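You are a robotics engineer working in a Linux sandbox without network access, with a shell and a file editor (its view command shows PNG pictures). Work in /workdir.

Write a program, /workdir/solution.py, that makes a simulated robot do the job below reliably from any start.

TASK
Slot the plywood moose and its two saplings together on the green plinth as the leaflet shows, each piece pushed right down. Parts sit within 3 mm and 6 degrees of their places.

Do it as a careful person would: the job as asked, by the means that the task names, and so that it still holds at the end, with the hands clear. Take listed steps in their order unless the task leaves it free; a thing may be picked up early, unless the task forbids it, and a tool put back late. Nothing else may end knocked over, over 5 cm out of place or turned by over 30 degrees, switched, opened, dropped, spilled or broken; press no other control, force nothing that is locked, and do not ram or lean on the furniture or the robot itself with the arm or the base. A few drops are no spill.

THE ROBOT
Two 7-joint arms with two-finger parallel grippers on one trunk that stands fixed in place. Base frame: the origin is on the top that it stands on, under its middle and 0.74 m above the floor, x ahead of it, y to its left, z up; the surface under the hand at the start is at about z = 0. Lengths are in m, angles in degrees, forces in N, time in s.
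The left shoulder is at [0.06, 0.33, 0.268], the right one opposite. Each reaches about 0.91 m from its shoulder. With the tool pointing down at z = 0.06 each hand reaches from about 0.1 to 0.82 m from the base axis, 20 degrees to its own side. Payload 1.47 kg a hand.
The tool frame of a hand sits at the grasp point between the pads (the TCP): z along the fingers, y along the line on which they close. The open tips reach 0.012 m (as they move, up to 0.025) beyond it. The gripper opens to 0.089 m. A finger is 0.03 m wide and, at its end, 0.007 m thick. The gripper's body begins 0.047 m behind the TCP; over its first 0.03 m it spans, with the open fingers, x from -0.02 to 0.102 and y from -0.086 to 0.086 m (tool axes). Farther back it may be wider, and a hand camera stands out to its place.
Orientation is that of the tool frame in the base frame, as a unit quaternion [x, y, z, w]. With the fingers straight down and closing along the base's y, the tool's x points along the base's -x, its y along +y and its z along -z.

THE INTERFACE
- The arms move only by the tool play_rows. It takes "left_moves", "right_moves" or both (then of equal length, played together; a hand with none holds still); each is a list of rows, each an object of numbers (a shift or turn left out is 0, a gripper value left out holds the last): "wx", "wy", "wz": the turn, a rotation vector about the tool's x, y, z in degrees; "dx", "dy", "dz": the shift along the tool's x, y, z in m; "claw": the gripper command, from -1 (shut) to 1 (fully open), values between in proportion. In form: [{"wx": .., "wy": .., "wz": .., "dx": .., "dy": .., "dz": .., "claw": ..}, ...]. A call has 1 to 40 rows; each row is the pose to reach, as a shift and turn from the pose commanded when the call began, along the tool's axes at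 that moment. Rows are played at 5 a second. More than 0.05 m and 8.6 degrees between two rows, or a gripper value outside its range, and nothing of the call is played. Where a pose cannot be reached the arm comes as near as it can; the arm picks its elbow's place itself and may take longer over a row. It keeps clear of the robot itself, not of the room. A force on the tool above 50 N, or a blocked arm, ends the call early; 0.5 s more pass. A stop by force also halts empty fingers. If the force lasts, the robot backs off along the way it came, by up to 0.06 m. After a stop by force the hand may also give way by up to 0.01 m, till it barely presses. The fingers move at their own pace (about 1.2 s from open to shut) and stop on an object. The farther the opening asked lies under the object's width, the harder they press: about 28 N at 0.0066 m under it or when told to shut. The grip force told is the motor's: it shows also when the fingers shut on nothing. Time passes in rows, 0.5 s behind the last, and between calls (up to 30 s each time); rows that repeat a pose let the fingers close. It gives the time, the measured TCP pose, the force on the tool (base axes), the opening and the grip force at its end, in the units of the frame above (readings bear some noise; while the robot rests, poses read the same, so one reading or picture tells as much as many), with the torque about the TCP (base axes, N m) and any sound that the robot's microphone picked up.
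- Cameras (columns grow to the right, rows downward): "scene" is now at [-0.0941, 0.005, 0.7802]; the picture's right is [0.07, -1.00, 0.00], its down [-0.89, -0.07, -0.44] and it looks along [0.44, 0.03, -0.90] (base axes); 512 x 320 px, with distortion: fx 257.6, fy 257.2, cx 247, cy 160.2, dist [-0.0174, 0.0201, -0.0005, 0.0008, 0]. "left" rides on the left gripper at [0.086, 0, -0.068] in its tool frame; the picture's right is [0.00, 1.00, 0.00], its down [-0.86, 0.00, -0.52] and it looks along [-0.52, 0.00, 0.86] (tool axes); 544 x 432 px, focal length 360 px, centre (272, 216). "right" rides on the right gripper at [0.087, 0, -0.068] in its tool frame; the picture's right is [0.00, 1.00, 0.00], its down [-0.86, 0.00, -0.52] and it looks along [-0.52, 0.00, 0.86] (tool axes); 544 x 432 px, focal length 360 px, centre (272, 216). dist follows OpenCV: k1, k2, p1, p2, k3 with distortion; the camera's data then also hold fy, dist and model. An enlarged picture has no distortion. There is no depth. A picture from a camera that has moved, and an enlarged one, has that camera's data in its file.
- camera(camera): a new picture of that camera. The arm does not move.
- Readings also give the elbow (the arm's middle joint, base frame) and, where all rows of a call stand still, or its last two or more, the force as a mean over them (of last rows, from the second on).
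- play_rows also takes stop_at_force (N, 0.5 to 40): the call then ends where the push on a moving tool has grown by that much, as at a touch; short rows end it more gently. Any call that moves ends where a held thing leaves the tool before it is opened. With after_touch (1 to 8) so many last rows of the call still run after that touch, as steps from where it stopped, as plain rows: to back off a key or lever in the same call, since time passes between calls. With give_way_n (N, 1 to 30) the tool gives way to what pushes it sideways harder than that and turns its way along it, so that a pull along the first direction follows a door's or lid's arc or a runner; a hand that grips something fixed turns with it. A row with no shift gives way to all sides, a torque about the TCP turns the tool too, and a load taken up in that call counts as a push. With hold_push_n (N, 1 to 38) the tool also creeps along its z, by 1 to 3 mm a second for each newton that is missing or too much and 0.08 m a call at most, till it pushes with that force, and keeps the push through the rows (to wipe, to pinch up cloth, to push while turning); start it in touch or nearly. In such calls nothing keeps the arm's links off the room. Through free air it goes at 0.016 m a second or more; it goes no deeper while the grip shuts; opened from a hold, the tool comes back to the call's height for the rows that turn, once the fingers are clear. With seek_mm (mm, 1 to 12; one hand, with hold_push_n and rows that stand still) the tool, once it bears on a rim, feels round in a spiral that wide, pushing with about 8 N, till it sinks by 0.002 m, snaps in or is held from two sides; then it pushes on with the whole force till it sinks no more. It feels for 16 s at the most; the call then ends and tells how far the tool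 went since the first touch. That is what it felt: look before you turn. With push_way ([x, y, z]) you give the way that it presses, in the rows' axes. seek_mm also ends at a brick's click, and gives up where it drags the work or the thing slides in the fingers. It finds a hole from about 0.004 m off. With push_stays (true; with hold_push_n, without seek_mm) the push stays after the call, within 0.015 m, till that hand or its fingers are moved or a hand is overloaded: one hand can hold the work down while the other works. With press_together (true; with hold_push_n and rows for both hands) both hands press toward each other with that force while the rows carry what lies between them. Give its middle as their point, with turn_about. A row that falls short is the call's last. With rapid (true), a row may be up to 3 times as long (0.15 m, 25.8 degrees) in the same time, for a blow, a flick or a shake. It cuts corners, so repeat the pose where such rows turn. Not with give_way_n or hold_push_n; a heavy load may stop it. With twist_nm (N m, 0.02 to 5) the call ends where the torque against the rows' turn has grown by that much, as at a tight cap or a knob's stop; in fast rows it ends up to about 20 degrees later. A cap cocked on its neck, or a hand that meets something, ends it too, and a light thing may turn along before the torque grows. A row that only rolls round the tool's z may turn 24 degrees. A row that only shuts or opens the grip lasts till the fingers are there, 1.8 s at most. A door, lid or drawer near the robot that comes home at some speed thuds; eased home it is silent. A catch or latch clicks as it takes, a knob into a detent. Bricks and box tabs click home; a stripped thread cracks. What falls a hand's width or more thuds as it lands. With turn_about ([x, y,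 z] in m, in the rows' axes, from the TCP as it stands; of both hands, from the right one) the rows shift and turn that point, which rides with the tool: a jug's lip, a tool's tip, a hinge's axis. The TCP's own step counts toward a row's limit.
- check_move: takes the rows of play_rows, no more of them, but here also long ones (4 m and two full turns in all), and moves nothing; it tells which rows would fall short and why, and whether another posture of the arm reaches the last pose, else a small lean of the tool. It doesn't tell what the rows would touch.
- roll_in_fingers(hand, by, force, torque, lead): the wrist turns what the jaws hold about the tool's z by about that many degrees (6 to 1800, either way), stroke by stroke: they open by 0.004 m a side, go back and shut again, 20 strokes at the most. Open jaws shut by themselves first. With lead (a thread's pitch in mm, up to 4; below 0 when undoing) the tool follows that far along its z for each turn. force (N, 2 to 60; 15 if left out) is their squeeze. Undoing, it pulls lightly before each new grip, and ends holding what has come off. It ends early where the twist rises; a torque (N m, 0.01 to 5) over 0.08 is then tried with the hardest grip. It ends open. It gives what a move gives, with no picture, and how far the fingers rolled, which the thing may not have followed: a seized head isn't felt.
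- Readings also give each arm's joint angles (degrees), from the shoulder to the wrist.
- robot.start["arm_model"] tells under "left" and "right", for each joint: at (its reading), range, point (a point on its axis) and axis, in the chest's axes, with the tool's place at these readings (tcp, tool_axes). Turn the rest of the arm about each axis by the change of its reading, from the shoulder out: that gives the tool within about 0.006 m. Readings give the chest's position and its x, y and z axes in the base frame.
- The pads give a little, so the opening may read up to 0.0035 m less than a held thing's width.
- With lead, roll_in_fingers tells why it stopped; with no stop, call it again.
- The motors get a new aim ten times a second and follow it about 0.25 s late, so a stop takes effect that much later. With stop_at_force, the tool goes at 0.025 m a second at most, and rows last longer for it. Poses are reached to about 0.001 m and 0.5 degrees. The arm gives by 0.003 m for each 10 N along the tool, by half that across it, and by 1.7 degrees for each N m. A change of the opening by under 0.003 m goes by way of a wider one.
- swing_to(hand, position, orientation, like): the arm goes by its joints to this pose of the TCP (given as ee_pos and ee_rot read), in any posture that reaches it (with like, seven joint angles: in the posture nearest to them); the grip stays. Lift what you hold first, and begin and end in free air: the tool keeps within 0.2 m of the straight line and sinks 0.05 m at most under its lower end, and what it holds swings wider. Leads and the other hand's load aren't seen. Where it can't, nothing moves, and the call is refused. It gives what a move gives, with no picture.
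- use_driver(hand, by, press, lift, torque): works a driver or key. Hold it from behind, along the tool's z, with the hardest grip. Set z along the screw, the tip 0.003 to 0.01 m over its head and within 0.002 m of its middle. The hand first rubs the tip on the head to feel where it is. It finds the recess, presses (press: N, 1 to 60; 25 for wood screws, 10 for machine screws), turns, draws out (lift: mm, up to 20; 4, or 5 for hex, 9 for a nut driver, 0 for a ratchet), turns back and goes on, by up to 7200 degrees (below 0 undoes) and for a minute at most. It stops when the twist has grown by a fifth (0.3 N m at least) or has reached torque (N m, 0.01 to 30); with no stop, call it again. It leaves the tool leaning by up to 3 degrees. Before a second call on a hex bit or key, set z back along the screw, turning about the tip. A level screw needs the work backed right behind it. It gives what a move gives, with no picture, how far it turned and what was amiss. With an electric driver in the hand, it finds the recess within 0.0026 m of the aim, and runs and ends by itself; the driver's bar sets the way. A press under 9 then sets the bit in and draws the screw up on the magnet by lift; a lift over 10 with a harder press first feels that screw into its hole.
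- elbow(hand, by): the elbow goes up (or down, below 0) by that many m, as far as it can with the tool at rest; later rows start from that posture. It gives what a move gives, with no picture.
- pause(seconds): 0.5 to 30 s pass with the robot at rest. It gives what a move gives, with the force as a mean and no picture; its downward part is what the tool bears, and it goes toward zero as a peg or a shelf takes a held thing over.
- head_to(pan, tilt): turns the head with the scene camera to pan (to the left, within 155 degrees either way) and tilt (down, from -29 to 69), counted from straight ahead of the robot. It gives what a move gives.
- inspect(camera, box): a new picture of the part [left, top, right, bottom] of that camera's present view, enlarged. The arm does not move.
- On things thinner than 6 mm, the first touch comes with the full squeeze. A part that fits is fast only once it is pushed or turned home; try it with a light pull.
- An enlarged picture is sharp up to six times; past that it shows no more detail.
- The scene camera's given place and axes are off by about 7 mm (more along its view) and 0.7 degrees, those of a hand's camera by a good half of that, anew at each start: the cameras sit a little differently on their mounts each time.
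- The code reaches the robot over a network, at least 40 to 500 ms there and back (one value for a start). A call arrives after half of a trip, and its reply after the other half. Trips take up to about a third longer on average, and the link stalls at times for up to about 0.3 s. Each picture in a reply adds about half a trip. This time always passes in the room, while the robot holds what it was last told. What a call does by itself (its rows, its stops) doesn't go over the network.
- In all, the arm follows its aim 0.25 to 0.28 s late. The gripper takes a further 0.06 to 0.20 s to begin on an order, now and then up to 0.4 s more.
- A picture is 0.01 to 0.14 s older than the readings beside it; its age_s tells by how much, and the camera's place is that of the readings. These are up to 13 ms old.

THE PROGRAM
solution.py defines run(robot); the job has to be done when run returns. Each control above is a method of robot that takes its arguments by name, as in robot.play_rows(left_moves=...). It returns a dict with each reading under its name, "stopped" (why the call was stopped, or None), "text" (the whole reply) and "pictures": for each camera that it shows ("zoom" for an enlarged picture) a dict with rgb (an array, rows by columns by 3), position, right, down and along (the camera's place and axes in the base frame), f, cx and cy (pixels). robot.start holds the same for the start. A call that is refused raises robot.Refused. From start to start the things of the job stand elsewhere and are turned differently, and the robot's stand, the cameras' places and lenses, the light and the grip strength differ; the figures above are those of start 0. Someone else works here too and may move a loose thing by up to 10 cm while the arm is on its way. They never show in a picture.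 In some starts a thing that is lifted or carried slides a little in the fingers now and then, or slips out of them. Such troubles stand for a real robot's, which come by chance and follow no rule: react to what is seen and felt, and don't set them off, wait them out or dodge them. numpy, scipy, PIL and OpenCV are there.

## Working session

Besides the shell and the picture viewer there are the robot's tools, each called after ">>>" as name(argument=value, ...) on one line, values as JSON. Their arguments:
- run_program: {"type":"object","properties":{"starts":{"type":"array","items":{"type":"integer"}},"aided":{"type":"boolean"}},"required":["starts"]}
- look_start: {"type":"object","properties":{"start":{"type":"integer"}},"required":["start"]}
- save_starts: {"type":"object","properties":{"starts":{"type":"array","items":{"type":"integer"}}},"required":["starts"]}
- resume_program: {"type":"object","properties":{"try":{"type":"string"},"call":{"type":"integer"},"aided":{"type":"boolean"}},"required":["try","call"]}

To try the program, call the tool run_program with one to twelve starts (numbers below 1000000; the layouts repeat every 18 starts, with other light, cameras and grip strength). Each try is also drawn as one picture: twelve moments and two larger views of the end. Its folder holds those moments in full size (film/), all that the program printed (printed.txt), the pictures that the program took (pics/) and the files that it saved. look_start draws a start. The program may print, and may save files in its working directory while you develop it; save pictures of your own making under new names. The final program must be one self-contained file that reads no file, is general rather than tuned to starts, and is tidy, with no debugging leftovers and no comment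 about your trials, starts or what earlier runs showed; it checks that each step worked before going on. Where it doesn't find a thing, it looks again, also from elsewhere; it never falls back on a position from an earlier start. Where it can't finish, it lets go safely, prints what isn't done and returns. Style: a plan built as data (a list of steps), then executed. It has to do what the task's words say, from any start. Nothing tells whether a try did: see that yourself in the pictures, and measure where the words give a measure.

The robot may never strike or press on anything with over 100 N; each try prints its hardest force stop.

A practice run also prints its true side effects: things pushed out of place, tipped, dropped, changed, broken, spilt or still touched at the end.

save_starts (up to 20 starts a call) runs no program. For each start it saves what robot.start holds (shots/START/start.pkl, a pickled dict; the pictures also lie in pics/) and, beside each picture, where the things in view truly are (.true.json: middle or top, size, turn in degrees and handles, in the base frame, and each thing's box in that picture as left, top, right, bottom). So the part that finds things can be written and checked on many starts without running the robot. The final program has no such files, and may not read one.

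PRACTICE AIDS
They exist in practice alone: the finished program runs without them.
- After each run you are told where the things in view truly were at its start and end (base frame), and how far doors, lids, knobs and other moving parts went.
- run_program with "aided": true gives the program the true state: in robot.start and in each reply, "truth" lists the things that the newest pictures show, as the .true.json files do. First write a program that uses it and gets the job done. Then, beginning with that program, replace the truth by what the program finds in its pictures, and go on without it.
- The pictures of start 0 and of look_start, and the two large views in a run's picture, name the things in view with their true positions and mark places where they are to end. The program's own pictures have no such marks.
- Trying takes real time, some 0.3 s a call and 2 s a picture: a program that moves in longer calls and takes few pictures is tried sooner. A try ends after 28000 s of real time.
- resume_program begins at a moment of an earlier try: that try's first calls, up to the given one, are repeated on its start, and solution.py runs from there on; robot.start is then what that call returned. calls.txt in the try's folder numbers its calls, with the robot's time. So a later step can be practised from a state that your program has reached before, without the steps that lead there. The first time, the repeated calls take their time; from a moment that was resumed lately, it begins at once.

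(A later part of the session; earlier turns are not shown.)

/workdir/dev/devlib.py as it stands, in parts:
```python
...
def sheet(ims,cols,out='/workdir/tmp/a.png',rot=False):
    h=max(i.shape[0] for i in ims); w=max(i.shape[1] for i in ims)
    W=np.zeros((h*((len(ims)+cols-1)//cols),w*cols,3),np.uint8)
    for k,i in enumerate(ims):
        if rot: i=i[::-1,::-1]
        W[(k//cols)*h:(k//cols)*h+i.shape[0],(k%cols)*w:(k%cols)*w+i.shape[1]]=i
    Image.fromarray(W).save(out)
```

```bash
cd /workdir; ls; ls src dev runs tmp; wc -l src/* dev/*
```

```text
dev
pics
runs
shots
solution.py
src
start0
tmp
dev:
dbg.py
devlib.py
e1.py
e2.py
kin0.py
layouts.py
lib0.py
mk.sh
mont.py
ortho.py

runs:
002_start12
003_start12
004_start12
005_start12
006_start13
007_start12
008_start12

src:
00_head.py
10_geometry.py
30_vision.py
50_arm.py
60_rig.py

tmp:
a.png
b.png
cal12.pkl
m0.png
m1.png
t.py
    8 src/00_head.py
  126 src/10_geometry.py
  174 src/30_vision.py
  133 src/50_arm.py
  159 src/60_rig.py
   10 dev/dbg.py
   22 dev/devlib.py
   54 dev/e1.py
   26 dev/e2.py
   29 dev/kin0.py
   16 dev/layouts.py
   65 dev/lib0.py
    7 dev/mk.sh
   12 dev/mont.py
   20 dev/ortho.py
  861 total
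```

```bash
cd /workdir; cat src/00_head.py src/10_geometry.py src/30_vision.py
```

```text
"""Slots the plywood moose and its two saplings together on the green plinth."""

import cv2
import numpy as np
from numpy.linalg import inv, norm
from scipy.spatial import cKDTree
from scipy.spatial.transform import Rotation

# ---------------------------------------------------------------- geometry

MM = 0.001
UP = np.array([0.0, 0.0, 1.0])


def pose(position=(0, 0, 0), turn=None):
    matrix = np.eye(4)
    matrix[:3, 3] = position
    if turn is not None:
        matrix[:3, :3] = turn
    return matrix


def turn(axis, degrees):
    return Rotation.from_euler(axis, degrees, degrees=True).as_matrix()


def upright(x, y, z, yaw):
    return pose((x, y, z), turn("z", yaw))


def nudge(step):
    """The pose of a small step: a shift in metres, then a rotation vector in radians."""
    return pose(step[:3], Rotation.from_rotvec(step[3:]).as_matrix())


def step_between(first, second):
    """The step that leads from one pose to another, in the axes of the first."""
    change = inv(first) @ second
    return np.r_[change[:3, 3], Rotation.from_matrix(change[:3, :3]).as_rotvec()]


def gap_between(first, second):
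    """How far two poses are apart: metres and degrees."""
    step = step_between(first, second)
    return norm(step[:3]), np.degrees(norm(step[3:]))


def moved(matrix, points):
    return np.asarray(points) @ matrix[:3, :3].T + matrix[:3, 3]


def shifted(matrix, shift):
    return pose(matrix[:3, 3] + shift, matrix[:3, :3])


def yaw_of(matrix):
    return np.degrees(np.arctan2(matrix[1, 0], matrix[0, 0]))


def unit(vectors):
    return vectors / np.maximum(norm(vectors, axis=-1, keepdims=True), 1e-12)


class Shape:
    """A prism: closed loops in the x-z plane (mm; the outline, then holes), thick along y."""

    def __init__(self, loops, thickness, spacing=1.5):
        self.half = thickness * MM / 2
        self.loops = [self._wound(np.array(loop, float) * MM, hole=k > 0) for k, loop in enumerate(loops)]
        self.starts = np.vstack(self.loops)
        self.ends = np.vstack([np.roll(loop, -1, axis=0) for loop in self.loops])
        self.low, self.high = self.starts.min(axis=0), self.starts.max(axis=0)
        self.corners = np.array([(x, y, z) for x, z in self.loops[0] for y in (-self.half, self.half)])
        samples = np.array([sample for loop in self.loops for sample in self._edges(loop, spacing * MM)])
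        self.points, self.tangents, self.face_a, self.face_b = samples.transpose(1, 0, 2)
        self.sharp = np.sum(self.face_a * self.face_b, axis=1) < 0.7

    @staticmethod
    def _wound(loop, hole):
        after = np.roll(loop, -1, axis=0)
        clockwise = np.sum(loop[:, 0] * after[:, 1] - loop[:, 1] * after[:, 0]) < 0
        return loop if clockwise == hole else loop[::-1]

    def _edges(self, loop, spacing):
        """Points on the prism's edges, each with its tangent and the normals of its two faces."""
        def spread(length):
            count = max(1, round(length / spacing))
            return (np.arange(count) + 0.5) / count * length

        starts = np.insert(loop, 1, 0.0, axis=1)
        sides = np.roll(starts, -1, axis=0) - starts
        across = np.array([0.0, 1.0, 0.0])
        normals = np.cross(across, unit(sides))
        for k, (start, side) in enumerate(zip(starts, sides)):
            for face in (across, -across):
                for distance in spread(norm(side)):
                    yield start + unit(side) * distance + face * self.half, unit(side), normals[k], face
            for distance in spread(2 * self.half):
                yield start + across * (distance - self.half), across, normals[k], normals[k - 1]

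    def hides(self, eye, points):
        """Whether the sight line to each point passes through the prism (all in the prism's axes)."""
        rays = points - eye
        rays[np.abs(rays) < 1e-9] = 1e-9
        low = np.array([self.low[0], -self.half, self.low[1]]) + 0.05 * MM
        high = np.array([self.high[0], self.half, self.high[1]]) - 0.05 * MM
        first, second = (low - eye) / rays, (high - eye) / rays
        enter = np.maximum(np.minimum(first, second).max(axis=1), 0)
        leave = np.minimum(np.maximum(first, second).min(axis=1), 1 - 0.5 * MM / norm(rays, axis=1))
        hidden = enter < leave
        if hidden.any():
            ray = rays[hidden][:, None, ::2]
            side, start = self.ends - self.starts, self.starts - eye[::2]
            cross = ray[..., 0] * side[:, 1] - ray[..., 1] * side[:, 0]
            cross[np.abs(cross) < 1e-15] = 1e-15
            on_ray = (start[:, 0] * side[:, 1] - start[:, 1] * side[:, 0]) / cross
            on_side = (start[:, 0] * ray[..., 1] - start[:, 1] * ray[..., 0]) / cross
            beyond = (on_side >= 0) & (on_side < 1) & (on_ray > enter[hidden, None])
            begins_inside = beyond.sum(axis=1) % 2 == 1
            hidden[hidden] = begins_inside | (beyond & (on_ray < leave[hidden, None])).any(axis=1)
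        return hidden


def rectangle(x, z, width, height):
    return [(x + dx * width / 2, z + dz * height / 2) for dx, dz in ((-1, -1), (1, -1), (1, 1), (-1, 1))]


def ellipse(half_width, half_height, corners):
    angles = np.linspace(0, 2 * np.pi, corners, endpoint=False)
    return np.c_[half_width * np.cos(angles), half_height * np.sin(angles)]


def mirrored(right_half):
    return list(right_half) + [(-x, z) for x, z in reversed(right_half) if x != 0]
# ---------------------------------------------------------------- fitting shapes to pictures


class Lens:
    """A hand camera: the correction to its stated place and axes, found by calibration."""

    def __init__(self):
        self.correction = np.eye(4)


class View:
    """One picture, with the camera that took it and the things that may stand in its way."""

    def __init__(self, picture, lens, blockers=()):
        left, _, right = np.linalg.svd(np.c_[picture["right"], picture["down"], picture["along"]])
        self.stated = pose(picture["position"], left @ right)
        self.lens, self.blockers = lens, list(blockers)
        self.focal = picture["f"]
        self.centre = np.array([picture["cx"], picture["cy"]]) - 0.5
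        self.rgb = picture["rgb"].astype(np.float32)
        self.tones = cv2.GaussianBlur(self.rgb, (0, 0), 0.7)
        self.size = np.array(self.rgb.shape[1::-1])

    @property
    def camera(self):
        return self.stated @ self.lens.correction

    def project(self, points):
        """Pixels and depths of points."""
        local = moved(inv(self.camera), points)
        depth = np.maximum(local[..., 2], 1e-3)
        return self.centre + self.focal * local[..., :2] / depth[..., None], depth

    def contains(self, pixels, margin=2):
        return np.all((pixels > margin) & (pixels < self.size - 1 - margin), axis=-1)

    def sees(self, points, scene):
        pixels, depth = self.project(points)
        seen = self.contains(pixels) & (depth > 0.02)
        for part in list(scene) + self.blockers:
            back = inv(part.pose)
            seen[seen] = ~part.shape.hides(moved(back, self.camera[:3, 3]), moved(back, points[seen]))
        return seen


class Part:
    """A shape at a pose."""

    def __init__(self, name, shape, place):
        self.name, self.shape, self.pose = name, shape, place


def sample(image, pixels):
    """The image's values at any array of pixel positions."""
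    flat = pixels.reshape(-1, 2).astype(np.float32)
    grid = np.pad(flat, ((0, -len(flat) % 512 + 512), (0, 0))).reshape(-1, 512, 2)
    values = cv2.remap(image, grid, None, cv2.INTER_LINEAR, borderMode=cv2.BORDER_REPLICATE)
    return values.reshape(grid.shape[0] * 512, -1)[:len(flat)].reshape(*pixels.shape[:-1], -1)


def visible_edges(view, parts, scene):
    """Points and tangents of the parts' outlines and sharp edges that the view should show."""
    points, tangents = [], []
    for part in parts:
        shape = part.shape
        sight = unit(moved(inv(part.pose), view.camera[:3, 3]) - shape.points)
        first, second = np.sum(sight * shape.face_a, axis=1), np.sum(sight * shape.face_b, axis=1)
        outline = first * second < 0
        crease = shape.sharp & (first > 0) & (second > 0)
        keep = (outline | crease) & (np.abs(np.sum(sight * shape.tangents, axis=1)) < 0.97)
        points.append(moved(part.pose, shape.points[keep]))
        tangents.append(shape.tangents[keep] @ part.pose[:3, :3].T)
    points, tangents = np.vstack(points), np.vstack(tangents)
    seen = view.sees(points, list(parts) + [other for other in scene if other not in parts])
    return points[seen], tangents[seen]


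def edge_profiles(view, points, tangents, reach):
    """Each point's pixel and edge normal, and along that normal the colour change and contrast."""
    pixels, _ = view.project(points)
    along = unit(view.project(points + tangents * 0.1 * MM)[0] - pixels)
    normals = along[:, ::-1] * (1, -1)
    across = np.arange(-reach - 1, reach + 2)[None, :, None, None] * normals[:, None, None]
    aside = np.array([-2.0, -1.0, 0.0, 1.0, 2.0])[None, None, :, None] * along[:, None, None]
    tones = sample(view.tones, pixels[:, None, None] + across + aside).mean(axis=2)
    change = norm(tones[:, 2:] - tones[:, :-2], axis=-1)
    return pixels, normals, change, change / (tones[:, 1:-1].mean(axis=-1) + 25)


def pixels_per_metre(view, points):
    return view.focal / np.median(view.project(points)[1])


def match_edges(view, points, tangents, reach):
    """For each point: the normal, the signed pixels to the edge found within reach (m), its weight."""
    span = int(np.clip(np.ceil(reach * pixels_per_metre(view, points)), 2, 40)) + 1
    _, normals, change, contrast = edge_profiles(view, points, tangents, span)
    before, here, after, contrast = change[:, :-2], change[:, 1:-1], change[:, 2:], contrast[:, 1:-1]
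    offsets = np.arange(-span + 1, span)
    weights = ((here >= before) & (here > after) & (contrast > 0.03)) * contrast / (contrast + 0.15)
    best = (weights * np.exp(-(offsets / span) ** 2)).argmax(axis=1)
    before, here, after, weights = (table[np.arange(len(points)), best] for table in (before, here, after, weights))
    fraction = 0.5 * (after - before) / np.maximum(2 * here - before - after, 1e-6)
    return normals, offsets[best] + np.clip(fraction, -0.5, 0.5), weights


def pixel_slopes(view, points, normals, frame):
    """How fast each point's pixel moves along its normal as the points step in the given frame."""
    camera = view.camera
    x, y, z = moved(inv(camera), points).T
    pull = np.c_[normals[:, 0], normals[:, 1], -(normals[:, 0] * x + normals[:, 1] * y) / z]
    pull = (view.focal * pull / z[:, None]) @ camera[:3, :3].T @ frame[:3, :3]
    return np.c_[pull, np.cross(moved(inv(frame), points), pull)]


def carry(parts, old, new):
    """Moves parts along with a frame that goes from old to new."""
    change = new @ inv(old)
    for part in parts:
        part.pose = change @ part.pose


def spread(shift, degrees):
    """Standard deviations of a pose, from millimetres and degrees along and about x, y, z."""
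    return np.maximum(np.r_[np.broadcast_to(shift, 3) * MM, np.radians(np.broadcast_to(degrees, 3))], 1e-6)


def fit(parts, views, scene, doubt, reaches=(2.0, 1.0, 0.5, 0.3), expected=None, lenses=()):
    """Moves parts as one, in the axes of the first, until their edges lie on those in the views.

    doubt tells how far they may be from the expected pose. Lenses given are calibrated too.
    """
    lead = parts[0]
    expected = lead.pose.copy() if expected is None else expected
    stiffness = np.concatenate([doubt] + [spread(4, 0.6)] * len(lenses)) ** -2.0
    for reach in reaches:
        edges = [visible_edges(view, parts, scene) for view in views]
        began = lead.pose.copy()
        for _ in range(3):
            strain = [step_between(expected, lead.pose)]
            strain += [step_between(np.eye(4), lens.correction) for lens in lenses]
            normal, pull = np.diag(stiffness), -stiffness * np.concatenate(strain)
            change = lead.pose @ inv(began)
            for view, (points, tangents) in zip(views, edges):
                if len(points) < 5:
                    continue
                points, tangents = moved(change, points), tangents @ change[:3, :3].T
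                normals, offsets, weights = match_edges(view, points, tangents, reach * MM)
                slopes = np.zeros((len(points), len(stiffness)))
                slopes[:, :6] = pixel_slopes(view, points, normals, lead.pose)
                if view.lens in lenses:
                    first = 6 + 6 * lenses.index(view.lens)
                    slopes[:, first:first + 6] = -pixel_slopes(view, points, normals, view.camera)
                scale = max(0.4, 0.35 * reach * MM * pixels_per_metre(view, points))
                weights = weights / (1 + (offsets / scale) ** 2) ** 2 / (2 * scale) ** 2
                normal += slopes.T @ (slopes * weights[:, None])
                pull += slopes.T @ (weights * offsets)
            step = np.linalg.solve(normal, pull)
            carry(parts, lead.pose, lead.pose @ nudge(step[:6]))
            for lens, lens_step in zip(lenses, step[6:].reshape(-1, 6)):
                lens.correction = lens.correction @ nudge(lens_step)
    return agreement(parts, views, scene)


def agreement(parts, views, scene, slack=0.3 * MM):
    """The share of the parts' visible edges that the views show in their places."""
    hits = []
    for view in views:
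        points, tangents = visible_edges(view, parts, scene)
        if len(points) >= 5:
            _, offsets, weights = match_edges(view, points, tangents, slack)
            hits.append((weights > 0.2) & (np.abs(offsets) < max(0.8, slack * pixels_per_metre(view, points))))
    hits = np.concatenate(hits) if hits else []
    return float(np.mean(hits)) if len(hits) >= 20 else 0.0
```

```bash
cd /workdir; cat src/50_arm.py src/60_rig.py
```

```text
# ---------------------------------------------------------------- the arms

TOOL_DOWN = np.diag([-1.0, 1.0, -1.0])
CAMERA_IN_TOOL = pose((0.086, 0.0, -0.068), turn("y", -31.13) @ turn("z", 90))
WIDEST = 0.089
CAMERA_POST = np.linspace((0.02, 0.0, 0.08), (-0.14, 0.0, 0.85), 16)
LINK_RADII = np.array([55, 55, 50, 55, 50, 50, 50, 50, 40, 45, 45, 45, 45, 50, 50, 25, 30, 30, 20, 20]) * MM
HAND_BALLS = np.array([(0, 0, -290), (0, 0, -190), (0, 15, -115), (0, -15, -115), (86, 0, -72),
                       (0, 45, -50), (0, -45, -50), (0, 0, 0), (0, 0, 0)]) * MM
FINGER_BALLS = 2
PAD = Shape([rectangle(0, -25, 33, 50)], 8.5, spacing=20)
FINGER_BACK = Shape([rectangle(0, -45, 24, 70)], 22, spacing=20)
GRIPPER_BODY = Shape([rectangle(0, -135, 78, 150)], 105, spacing=50)
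CAMERA_HOUSING = Shape([rectangle(68, -82, 72, 66)], 32, spacing=50)


class Trouble(Exception):
    """Something did not go as planned."""


def tip_reach(gap):
    """How far the finger tips stand beyond the tool point; the fingers swing on 55 mm links."""
    return np.sqrt(0.055 ** 2 - (gap / 2 - 0.009) ** 2) - 0.030


class Arm:
    """One arm: its kinematics, its readings and its straight moves."""

    def __init__(self, rig, name):
        model, chest = rig.robot.start["arm_model"][name], np.array(rig.robot.start["chest position"])
        self.rig, self.name, self.side = rig, name, 1 if name == "left" else -1
        self.zero, self.limits = np.array(model["at"]), np.array(model["range"])
        self.pivots, self.axes = np.array(model["point"]) + chest, unit(np.array(model["axis"]))
        self.zero_tool = pose(np.array(model["tcp"]) + chest, np.array(model["tool_axes"]).T)
        self.lens = Lens()
        self.held, self.grip = None, None

    def reading(self, what):
        return np.array(self.rig.reply[f"{self.name}_{what}"], float)

    @property
    def tool(self):
        return pose(self.reading("ee_pos"), Rotation.from_quat(self.reading("ee_rot")).as_matrix())

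    @property
    def angles(self):
        return self.reading("joint angles")

    @property
    def gap(self):
        return float(np.clip(self.reading("finger_gap"), 0, WIDEST))

    def chain(self, angles):
        """Tool poses, joint pivots and joint axes for rows of joint angles."""
        vectors = self.axes * np.radians(angles - self.zero)[..., None]
        turns = Rotation.from_rotvec(vectors.reshape(-1, 3)).as_matrix().reshape(-1, 7, 3, 3)
        joints = np.tile(np.eye(4), (len(angles), 7, 1, 1))
        joints[..., :3, :3] = turns
        joints[..., :3, 3] = self.pivots - np.einsum("njab,jb->nja", turns, self.pivots)
        for k in range(1, 7):
            joints[:, k] = joints[:, k - 1] @ joints[:, k]
        pivots = np.einsum("njab,jb->nja", joints[..., :3, :3], self.pivots) + joints[..., :3, 3]
        return joints[:, 6] @ self.zero_tool, pivots, np.einsum("njab,jb->nja", joints[..., :3, :3], self.axes)

    def solve(self, tools, seeds):
        """Joint angles for the tool poses, keeping each seed's upper-arm twist, and which were found."""
        angles = seeds.copy()
        reached, _, axes = self.chain(angles)
        x_now, x_wanted = reached[:, :3, 0], tools[:, :3, 0]
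        angles[:, 6] += np.degrees(np.arctan2(np.sum(np.cross(x_now, x_wanted) * axes[:, 6], axis=1),
                                              np.sum(x_now * x_wanted, axis=1)))
        active = np.arange(len(angles))
        for _ in range(25):
            reached, pivots, axes = self.chain(angles[active])
            twist = Rotation.from_matrix(tools[active, :3, :3] @ reached[:, :3, :3].transpose(0, 2, 1))
            error = np.c_[tools[active, :3, 3] - reached[:, :3, 3], 0.3 * twist.as_rotvec()]
            rates = np.concatenate([np.cross(axes, reached[:, None, :3, 3] - pivots), 0.3 * axes], axis=2)
            rates[:, 2] = 0
            step = rates @ np.linalg.solve(rates.transpose(0, 2, 1) @ rates + 1e-4 * np.eye(6), error[..., None])
            angles[active] += np.degrees(step[..., 0] / np.maximum(1, 2 * np.abs(step).max(axis=1)))
            active = active[norm(error, axis=1) > 0.5 * MM]
            if not len(active):
                break
        angles[:, ::2] = (angles[:, ::2] + 180) % 360 - 180
        return angles, ~np.isin(np.arange(len(angles)), active)

    def seeds(self, tools):
        """Starting postures for each tool pose: several elbow twists, with the wrist either way over."""
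        away = tools[:, :3, 3] - 0.2 * tools[:, :3, 2] - self.pivots[0]
        bearing = np.degrees(np.arctan2(away[:, 1], away[:, 0])) * self.axes[0, 2]
        kinds = [(-twist, -15, twist, 120, 0, 75, 0) for twist in (0, -20, 20, -40, 40, -60, 60)]
        kinds += [(-twist, -5, twist, 120, 180, -70, 0) for twist in (-30, 30, -50, 50)]
        return np.array(kinds, float) + bearing[:, None, None] * np.eye(7)[0]

    def balls(self, angles):
        """Centres of the spheres (of LINK_RADII) that cover the arm and hand in each posture."""
        tools, pivots, axes = self.chain(angles)
        shoulder, elbow, wrist = pivots[:, 1], pivots[:, 3], pivots[:, 4]
        upper = unit(pivots[:, 2] - shoulder)
        fore = axes[:, 4] * np.sign(np.sum(axes[:, 4] * (wrist - elbow), axis=1, keepdims=True))
        inward, elbow_out, wrist_out = (self.side * sign * axes[:, k] for sign, k in ((-1, 1), (1, 3), (1, 5)))
        links = [shoulder + 0.085 * inward, shoulder + 0.07 * inward + 0.11 * upper, shoulder + 0.2 * upper,
                 elbow, elbow + 0.075 * elbow_out, wrist - 0.3 * fore + 0.06 * elbow_out, wrist - 0.28 * fore,
                 wrist - 0.19 * fore, wrist - 0.09 * fore + 0.06 * wrist_out, wrist + 0.065 * wrist_out, wrist]
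        hand = HAND_BALLS.copy()
        hand[-2:, 1] = np.array([1, -1]) * (self.gap / 2 + 0.003)
        hand = np.einsum("nab,kb->nka", tools[:, :3, :3], hand) + tools[:, None, :3, 3]
        return np.concatenate([np.stack(links, axis=1), hand], axis=1)

    def solids(self, tool=None):
        """Blocks that stand for the hand in pictures; the fingers come first."""
        tool = self.tool if tool is None else tool
        blocks = [(shape, (0, sign * (self.gap / 2 + shape.half), tip_reach(self.gap) + MM))
                  for shape in (PAD, FINGER_BACK) for sign in (1, -1)]
        blocks += [(GRIPPER_BODY, (0, 0, 0)), (CAMERA_HOUSING, (0, 0, 0))]
        return [Part("hand", shape, tool @ pose(offset)) for shape, offset in blocks]

    def play(self, steps, gap=None, **options):
        """Plays steps (from the present pose, in the tool's axes); tells why it stopped, if it did."""
        rows = [dict(zip(("dx", "dy", "dz", "wx", "wy", "wz"), map(float, np.r_[step[:3], np.degrees(step[3:])])))
                for step in steps]
        if gap is not None:
            rows = [dict(row, claw=float(2 * gap / WIDEST - 1)) for row in rows]
        return self.rig.call("play_rows", **{f"{self.name}_moves": rows}, **options)["stopped"]

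    def glide(self, goal, pace=0.03, **options):
        """Moves the tool straight to the goal, by pace metres a row at most."""
        step = step_between(self.tool, goal)
        count = int(np.clip(np.ceil(max(norm(step[:3]) / pace, np.degrees(norm(step[3:])) / 6)), 1, 39))
        return self.play([step * k / count for k in range(1, count + 1)] + [step], **options)

    def set_gap(self, gap):
        self.play([np.zeros(6)] * 2, gap=gap)
# ---------------------------------------------------------------- the robot in its room


class Rig:
    """The robot: both arms, the room that they may use, and the things that they must clear."""

    def __init__(self, robot):
        self.robot, self.reply = robot, robot.start
        self.arms = {name: Arm(self, name) for name in ("left", "right")}
        self.scene = []
        self.width = {name: abs(arm.pivots[0, 1]) + 0.14 for name, arm in self.arms.items()}
        self.front = 0.40

    def call(self, control, **arguments):
        try:
            reply = getattr(self.robot, control)(**arguments)
        except self.robot.Refused as refusal:
            raise Trouble(f"{control} was refused: {refusal}") from refusal
        if "left_ee_pos" in reply:
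            self.reply = reply
        for arm in self.arms.values():
            if arm.held:
                arm.held.pose = arm.tool @ arm.grip
        return reply

    def other(self, arm):
        return self.arms["right" if arm.name == "left" else "left"]

    def room_clearance(self, arm, balls):
        """How far each posture keeps from the walls, the leaflet, the table and the camera post."""
        x, y, z = balls.transpose(2, 0, 1)
        leaflet = np.maximum(0.9 * (self.front + 0.45 * z - x), z - 0.28)
        post = norm(balls[:, :, None] - CAMERA_POST, axis=-1).min(axis=2) - 0.05
        room = np.minimum.reduce([self.width["left"] - y, self.width["right"] + y, leaflet, 0.66 - x, z + 0.02, post])
        trunk = norm(balls[:, -len(HAND_BALLS):, None] - np.linspace(arm.pivots[0] * (1, 1, 0), arm.pivots[0], 6),
                     axis=-1).min(axis=2) - 0.05
        room[:, -len(HAND_BALLS):] = np.minimum(room[:, -len(HAND_BALLS):], trunk)
        return (room - LINK_RADII).min(axis=1)

    def arm_clearance(self, arm, balls):
        """How far each posture keeps from the other arm as it stands."""
        other = self.other(arm)
        centres = np.vstack([other.balls(other.angles[None])[0], other.pivots[0], other.pivots[0] * (1, 1, 0.5)])
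        radii = np.r_[LINK_RADII, 0.065, 0.065]
        return (norm(balls[:, :, None] - centres, axis=-1) - radii - LINK_RADII[:, None]).min(axis=(1, 2))

    def kit_clearance(self, arm, angles, balls):
        """How far the hand and its load keep from the things on the table in each posture."""
        points = [moved(part.pose, part.shape.points[::8]) for part in self.scene if part is not arm.held]
        if not points:
            return np.ones(len(balls))
        tree = cKDTree(np.vstack(points))
        clearance = (tree.query(balls[:, -len(HAND_BALLS):])[0] - LINK_RADII[-len(HAND_BALLS):]).min(axis=1)
        if arm.held:
            tools = arm.chain(angles)[0]
            load = np.einsum("nab,kb->nka", tools[:, :3, :3], moved(arm.grip, arm.held.shape.points[::12]))
            clearance = np.minimum(clearance, tree.query(load + tools[:, None, :3, 3])[0].min(axis=1) - 0.01)
        return clearance

    def postures(self, arm, routes, costs=0.0, mind_other=True):
        """Ranks postures for routes (lists of tool poses to be joined by straight moves).

        Gives (route number, joint angles at the route's first pose), the best first.
        """
        routes = np.array(routes)
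        seeds = arm.seeds(routes[:, 0])
        numbers = np.repeat(np.arange(len(routes)), seeds.shape[1])
        cost = np.broadcast_to(costs, len(routes))[numbers].astype(float)
        angles, first = seeds.reshape(-1, 7), None
        for k in range(routes.shape[1]):
            before = angles
            angles, found = arm.solve(routes[numbers, k], before)
            margins = np.minimum(angles - arm.limits[:, 0], arm.limits[:, 1] - angles) + (0, 0, 0, 5, 0, 0, -5)
            first = angles if first is None else first
            keep = found & (margins.min(axis=1) > 7) & ((k == 0) | (np.abs(angles - before).max(axis=1) < 90))
            numbers, cost, angles, first, margins = (a[keep] for a in (numbers, cost, angles, first, margins))
            if not keep.any():
                return []
            balls = arm.balls(angles)
            clearance = self.room_clearance(arm, balls)
            if mind_other:
                clearance = np.minimum(clearance, self.arm_clearance(arm, balls) - 0.02)
            if k == 0:
                clearance = np.minimum(clearance, self.kit_clearance(arm, angles, balls))
            cost += np.where(clearance < 0, np.inf, np.maximum(0, 1 - clearance / 0.04) ** 2)
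            cost += np.sum(np.maximum(0, 1 - margins / 30) ** 2, axis=1)
            cost += np.maximum(0, 1 - np.abs(angles[:, 5]) / 30) + np.maximum(0, 1 - angles[:, 3] / 40)
        cost += 0.5 * (first[:, 2] / 60) ** 2 + 0.6 * (first[:, 5] < 0)
        cost += np.abs(first - arm.angles) @ (2, 2, 2, 2, 2, 2, 1) / 600
        return [(numbers[k], first[k]) for k in np.argsort(cost) if np.isfinite(cost[k])]

    def way_is_clear(self, arm, start, end):
        """Whether a swing between two postures keeps clear; near its ends it may be as tight as they are."""
        angles = np.linspace(start, end, 8 + int(np.abs(end - start).max() / 8))
        balls = arm.balls(angles)
        tests = ((self.room_clearance(arm, balls), 0.0), (self.arm_clearance(arm, balls), 0.01),
                 (self.kit_clearance(arm, angles, balls), 0.02))
        return all(gaps.min() > min(need, gaps[0] - 0.003, gaps[-1] - 0.003) for gaps, need in tests)

    def swing(self, arm, tool, angles):
        reply = self.call("swing_to", hand=arm.name, position=tool[:3, 3].tolist(), like=angles.tolist(),
                          orientation=Rotation.from_matrix(tool[:3, :3]).as_quat().tolist())
        return not reply["stopped"] and gap_between(arm.tool, tool)[0] < 0.01

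    def try_travel(self, arm, routes, costs):
        for number, angles in self.postures(arm, routes, costs)[:25]:
            try:
                if self.way_is_clear(arm, arm.angles, angles) and self.swing(arm, routes[number][0], angles):
                    return number
            except Trouble:
                continue
        return None

    def park(self, arm):
        """Takes a hand up and out to its own side."""
        spots = [(x, arm.side * (self.width[arm.name] - inset), z)
                 for x in (0.3, 0.4) for inset in (0.13, 0.2, 0.27) for z in (0.42, 0.5)]
        routes = [[pose(spot, turn("z", yaw) @ TOOL_DOWN)] for spot in spots for yaw in range(0, 360, 60)]
        self.try_travel(arm, routes, [-8 * arm.side * route[0][1, 3] for route in routes])

    def travel(self, arm, routes, costs=0.0, may_clear=True):
        """Swings the arm to the start of the best of the routes, and gives that route's number."""
        number = self.try_travel(arm, routes, costs)
        for in_the_way in [self.other(arm)] * may_clear + [arm]:
            if number is None:
                self.park(in_the_way)
                number = self.try_travel(arm, routes, costs)
        if number is None:
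            raise Trouble(f"the {arm.name} arm finds no clear way")
        return number

    def picture(self, arm, around=None):
        """A view from a hand's camera: all of it, or enlarged to the given points."""
        blockers = arm.solids()[:4] + self.other(arm).solids()
        box = None if around is None else self.frame(arm, around)
        if box is None:
            reply = self.call("camera", camera=arm.name)
        else:
            reply = self.call("inspect", camera=arm.name, box=box)
        return View(next(iter(reply["pictures"].values())), arm.lens, blockers)

    def frame(self, arm, points):
        """The box of the camera's picture that holds the points, if that is worth enlarging."""
        picture = self.robot.start["pictures"][arm.name]
        size = np.array(picture["rgb"].shape[1::-1])
        local = moved(inv(arm.tool @ CAMERA_IN_TOOL @ arm.lens.correction), points)
        pixels = (picture["cx"], picture["cy"]) + picture["f"] * local[:, :2] / np.maximum(local[:, 2:], 0.02)
        low, high = np.clip(pixels.min(axis=0) - 6, 0, size), np.clip(pixels.max(axis=0) + 6, 0, size)
        share = max(np.max((high - low) / size), 1 / 6)
        if share > 0.9:
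            return None
        corner = np.clip((low + high - share * size) / 2, 0, size * (1 - share))
        return [int(value) for value in np.r_[corner, corner + share * size]]


def gaze(target, distance, heading, pitch, roll=0):
    """The tool pose whose camera looks at the target along a heading, pitch degrees downward."""
    axes = turn("z", heading) @ turn("y", 90 + pitch) @ turn("z", 90 + roll)
    return pose(np.asarray(target) - distance * axes[:, 2], axes) @ inv(CAMERA_IN_TOOL)
```

```bash
cd /workdir; cat dev/devlib.py dev/ortho.py dev/dbg.py dev/mk.sh dev/layouts.py dev/e1.py
```

```text
import glob,sys,pickle,os
from PIL import Image
for f in sorted(glob.glob('/workdir/src/*.py')): exec(compile(open(f).read(),f,'exec'))
np.set_printoptions(precision=3,suppress=True,linewidth=160)
def draw(view,parts,scene,scale=1,gain=1.3,reach=0.5e-3):
    im=np.clip(255*(view.rgb/255)**(1/gain),0,255).astype(np.uint8)
    im=cv2.resize(im,None,fx=scale,fy=scale,interpolation=cv2.INTER_CUBIC)
    p,t=visible_edges(view,parts,scene)
    if len(p)>4:
        n,o,w=match_edges(view,p,t,reach); px,_=view.project(p); ppm=pixels_per_metre(view,p)
        for q,oo,ww in zip(px,o,w):
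            ok=ww>0.2 and abs(oo)<max(0.8,0.3e-3*ppm)
            c=((q+0.5)*scale-0.5).round().astype(int)
            im[max(c[1],0):c[1]+1+(scale>1),max(c[0],0):c[0]+1+(scale>1)]=(0,255,255) if ok else (255,0,255)
    return im
def sheet(ims,cols,out='/workdir/tmp/a.png',rot=False):
    h=max(i.shape[0] for i in ims); w=max(i.shape[1] for i in ims)
    W=np.zeros((h*((len(ims)+cols-1)//cols),w*cols,3),np.uint8)
    for k,i in enumerate(ims):
        if rot: i=i[::-1,::-1]
        W[(k//cols)*h:(k//cols)*h+i.shape[0],(k%cols)*w:(k%cols)*w+i.shape[1]]=i
    Image.fromarray(W).save(out)
import numpy as np, cv2, pickle
from PIL import Image
def campose(pic):
    M=np.eye(4); M[:3,3]=pic['position']; A=np.c_[pic['right'],pic['down'],pic['along']]
    u,_,v=np.linalg.svd(A); M[:3,:3]=u@v; return M
def ortho(pic,M,origin,ex,ez,xr,zr,res,grid=10,off=0.5):
    xs=np.arange(xr[0],xr[1],res); zs=np.arange(zr[1],zr[0],-res)
    X,Z=np.meshgrid(xs,zs); P=origin+0.001*(X[...,None]*ex+Z[...,None]*ez)
    C=(P-M[:3,3])@M[:3,:3]
    u=pic['cx']+pic['f']*C[...,0]/C[...,2]-off; v=pic['cy']+pic['f']*C[...,1]/C[...,2]-off
    im=cv2.remap(pic['rgb'],u.astype(np.float32),v.astype(np.float32),cv2.INTER_CUBIC)
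    return im
def ticks(im,xr,zr,res,grid=10,gain=1.0):
    im=np.clip(255*(im/255.)**(1/gain),0,255).astype(np.uint8).copy()
    for x in np.arange(np.ceil(xr[0]/grid)*grid,xr[1],grid):
        for z in np.arange(np.ceil(zr[0]/grid)*grid,zr[1],grid):
            c=(int(round((x-xr[0])/res)),int(round((zr[1]-z)/res))); cv2.drawMarker(im,c,(0,255,255),0,5)
        cv2.putText(im,f'{x:.0f}',(int((x-xr[0])/res)-8,10),0,0.35,(255,255,255))
    for z in np.arange(np.ceil(zr[0]/grid)*grid,zr[1],grid): cv2.putText(im,f'{z:.0f}',(0,int((zr[1]-z)/res)+3),0,0.35,(255,255,255))
    return im

# ---- dev helpers
import pickle, time
np.set_printoptions(precision=3, suppress=True, linewidth=160)
_n=[0]
def keep(view, name, **extra):
    _n[0]+=1
    pic=dict(position=view.stated[:3,3],right=view.stated[:3,0],down=view.stated[:3,1],along=view.stated[:3,2],f=view.focal,cx=view.centre[0]+.5,cy=view.centre[1]+.5,rgb=view.rgb.astype(np.uint8))
    pickle.dump(dict(pic=pic,blockers=[b.pose for b in view.blockers],**extra),open(f'{name}.pkl','wb'))
def mmdeg(s): return np.r_[s[:3]*1000,np.degrees(s[3:])].round(2)
#!/bin/bash
# mk.sh [extra files]: builds solution.py from src (+ extras)
cd /workdir; rm -f solution.py
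for f in src/*.py "$@"; do cat $f >> solution.py; [ $f = src/00_head.py ] || printf '\n\n' >> solution.py; done
python3 - <<'P'
s=open('/workdir/solution.py').read().rstrip()+'\n'; open('/workdir/solution.py','w').write(s); compile(s,'s','exec')
P
import json,numpy as np
def layout(s):
    th={}
    for c in ['scene','left','right']:
        for t in json.load(open(f'/workdir/shots/{s}/pics/000_{c}.true.json'))['things']:
            th[(t['name'],tuple(t['centre']))]=t
    th=list(th.values())
    L={}
    for t in th:
        if t['name']=='oval plinth': L['plinth']=(*t['centre'][:2],t['yaw'])
        if t['name']=='moose body': L['body']=(*t['centre'][:2],t['yaw'])
        if t['name']=='shoulder rib': L['rackL']=(*t['centre'][:2],t['yaw'])
        if t['name']=='leaflet': L['leaflet']=(*t['centre'][:2],t['yaw'])
        if t['name']=='moose scarf':
            a=np.radians(t['yaw']); L['rackR']=(t['centre'][0]+.038*np.cos(a),t['centre'][1]+.038*np.sin(a),t['yaw'])
    return L,th
def run(robot):
    rig=Rig(robot); rig.width['left']=0.6; rig.width['right']=0.55; rig.front=0.47
    L,R=rig.arms['left'],rig.arms['right']
    P=np.array([0.254,0.077,0.022])
    pts=P+np.c_[ellipse(.118,.058,16),np.zeros(16)]@turn('z',-54).T
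    for arm in (R,L):
        s=arm.side
        for i,(d,hd,pt) in enumerate([(0.3,180,85),(0.3,-s*90,55),(0.33,-s*140,50),(0.22,s*120,70),(0.42,-s*60,65),(0.3,-s*100,35)]):
            t=time.time()
            g=gaze(P,d,hd,pt)
            try: rig.travel(arm,[[g]])
            except Trouble as e: print(arm.name,i,e); continue
            a=arm.tool
            v=rig.picture(arm,pts); keep(v,f'a{arm.name[0]}{i}')
            rig.call('pause',seconds=1.0)
            v2=rig.picture(arm,pts); keep(v2,f'c{arm.name[0]}{i}',tool=arm.tool)
            print(arm.name,i,rig.reply['t'],arm.angles,mmdeg(step_between(g,a)),mmdeg(step_between(v.stated,v2.stated)),mmdeg(step_between(arm.tool@CAMERA_IN_TOOL,v2.stated)))
    def show(arm,name,c,psi,top,zb,dz=0.006):
        o=rig.other(arm)
        arm.set_gap(0.024)
        routes=[[pose((*c,z),turn('z',psi+f)@TOOL_DOWN) for z in (0.3,top+dz)] for f in (0,180)]
        g=routes[rig.travel(arm,routes)][1]
        arm.glide(shifted(g,(0,0,0.04)))
        for k in range(3):
            print('  err',mmdeg(step_between(shifted(g,(0,0,0.04)),arm.tool))); arm.glide(shifted(g,(0,0,0.04)))
        keep(rig.picture(arm),name+'_pre',tool=arm.tool)
        print(arm.glide(g,pace=0.01,stop_at_force=8), mmdeg(step_between(g,arm.tool)))
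        arm.set_gap(0.0); g=arm.tool
        print(name,arm.angles,arm.gap,arm.reading('finger_force'),arm.reading('contact_force'))
        arm.glide(shifted(g,(0,0,0.03)),pace=0.005); print(arm.reading('contact_force'))
        arm.glide(shifted(g,(0,0,0.2)))
        S=np.array([0.28,0.06+arm.side*0.1,0.3])
        rig.travel(arm,[[pose(S,turn('z',180)@TOOL_DOWN)]]); arm.glide(pose(S,turn('z',180)@TOOL_DOWN))
        mid=S-[0,0,dz+(top-zb)/2]; w=0.085 if name=='antler' else 0.04
        if name=='antler': mid[2]+=0.02
        box=mid+np.array([(x,0,z) for x in(-w,w) for z in (-(top-zb)/2-0.005-(name=='antler')*.02,(top-zb)/2+0.005+(name=='antler')*.02)])
        keep(rig.picture(arm),name+'_own',tool=arm.tool)
        rig.travel(o,[[gaze(mid,d,90*arm.side,p,r)] for d in (0.22,0.26) for p in (10,20,30) for r in (0,180)],[p/10 for d in (0.22,0.26) for p in (10,20,30) for r in (0,180)],may_clear=False)
        rig.call('pause',seconds=0.5)
        keep(rig.picture(o),name+'_face',tool=arm.tool,gap=arm.gap); keep(rig.picture(o,box),name+'_zoom',tool=arm.tool,gap=arm.gap)
        rig.travel(arm,[[shifted(g,(0,0,0.2)),g]])
        arm.glide(shifted(g,(0,0,0.018))); arm.glide(shifted(g,(0,0,0.018)))
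        print(arm.glide(g,pace=0.005,stop_at_force=8),arm.reading('contact_force'),mmdeg(step_between(g,arm.tool)))
        arm.set_gap(0.024); arm.glide(shifted(g,(0,0,0.2)))
    show(L,'leg',[0.3165,0.2945],20,0.116,0.012)
    show(L,'belly',[0.327,0.266],20,0.08,0.012)
    show(L,'shoulder',[0.3,0.338],20,0.098,0.012)
    L.set_gap(WIDEST)
    show(R,'sapling',[0.315,-0.148],-39,0.075,0.012)
    show(R,'scarf',[0.292,-0.177],-39,0.074,0.012)
    show(R,'muzzle',[0.244,-0.236],-39,0.064,0.012)
    R.set_gap(WIDEST)
    rig.travel(R,[[gaze([0.22,-0.266,0.05],d,h,p)] for d in (0.25,) for h in (-129,) for p in (40,50)])
    keep(rig.picture(R),'antler_rack')
```

```bash
cd /workdir; cat > tmp/t.py <<'E'
import sys; sys.path.insert(0,'dev')
from devlib import *
from ortho import *
ims=[]
for n in ['leg','belly','shoulder','sapling','scarf']:
    d=pickle.load(open(f'runs/007_start12/{n}_zoom.pkl','rb'))
    print(n,d['pic']['rgb'].shape,d['pic']['f'],d['tool'][:3,3],d['pic']['position'])
    ims.append(np.clip(255*(d['pic']['rgb']/255.)**(1/1.5),0,255).astype(np.uint8))
sheet(ims,3)
E
python3 tmp/t.py
```

```text
leg (432, 544, 3) 790.8 [0.281 0.161 0.3  ] [ 0.281 -0.057  0.28 ]
belly (432, 544, 3) 1308.8 [0.28  0.161 0.299] [ 0.28  -0.096  0.304]
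shoulder (432, 544, 3) 1089.2 [0.281 0.16  0.301] [ 0.28  -0.096  0.295]
sapling (432, 544, 3) 1400.9 [ 0.281 -0.041  0.301] [0.279 0.216 0.307]
scarf (432, 544, 3) 1400.9 [ 0.28  -0.039  0.299] [0.28  0.216 0.308]
```

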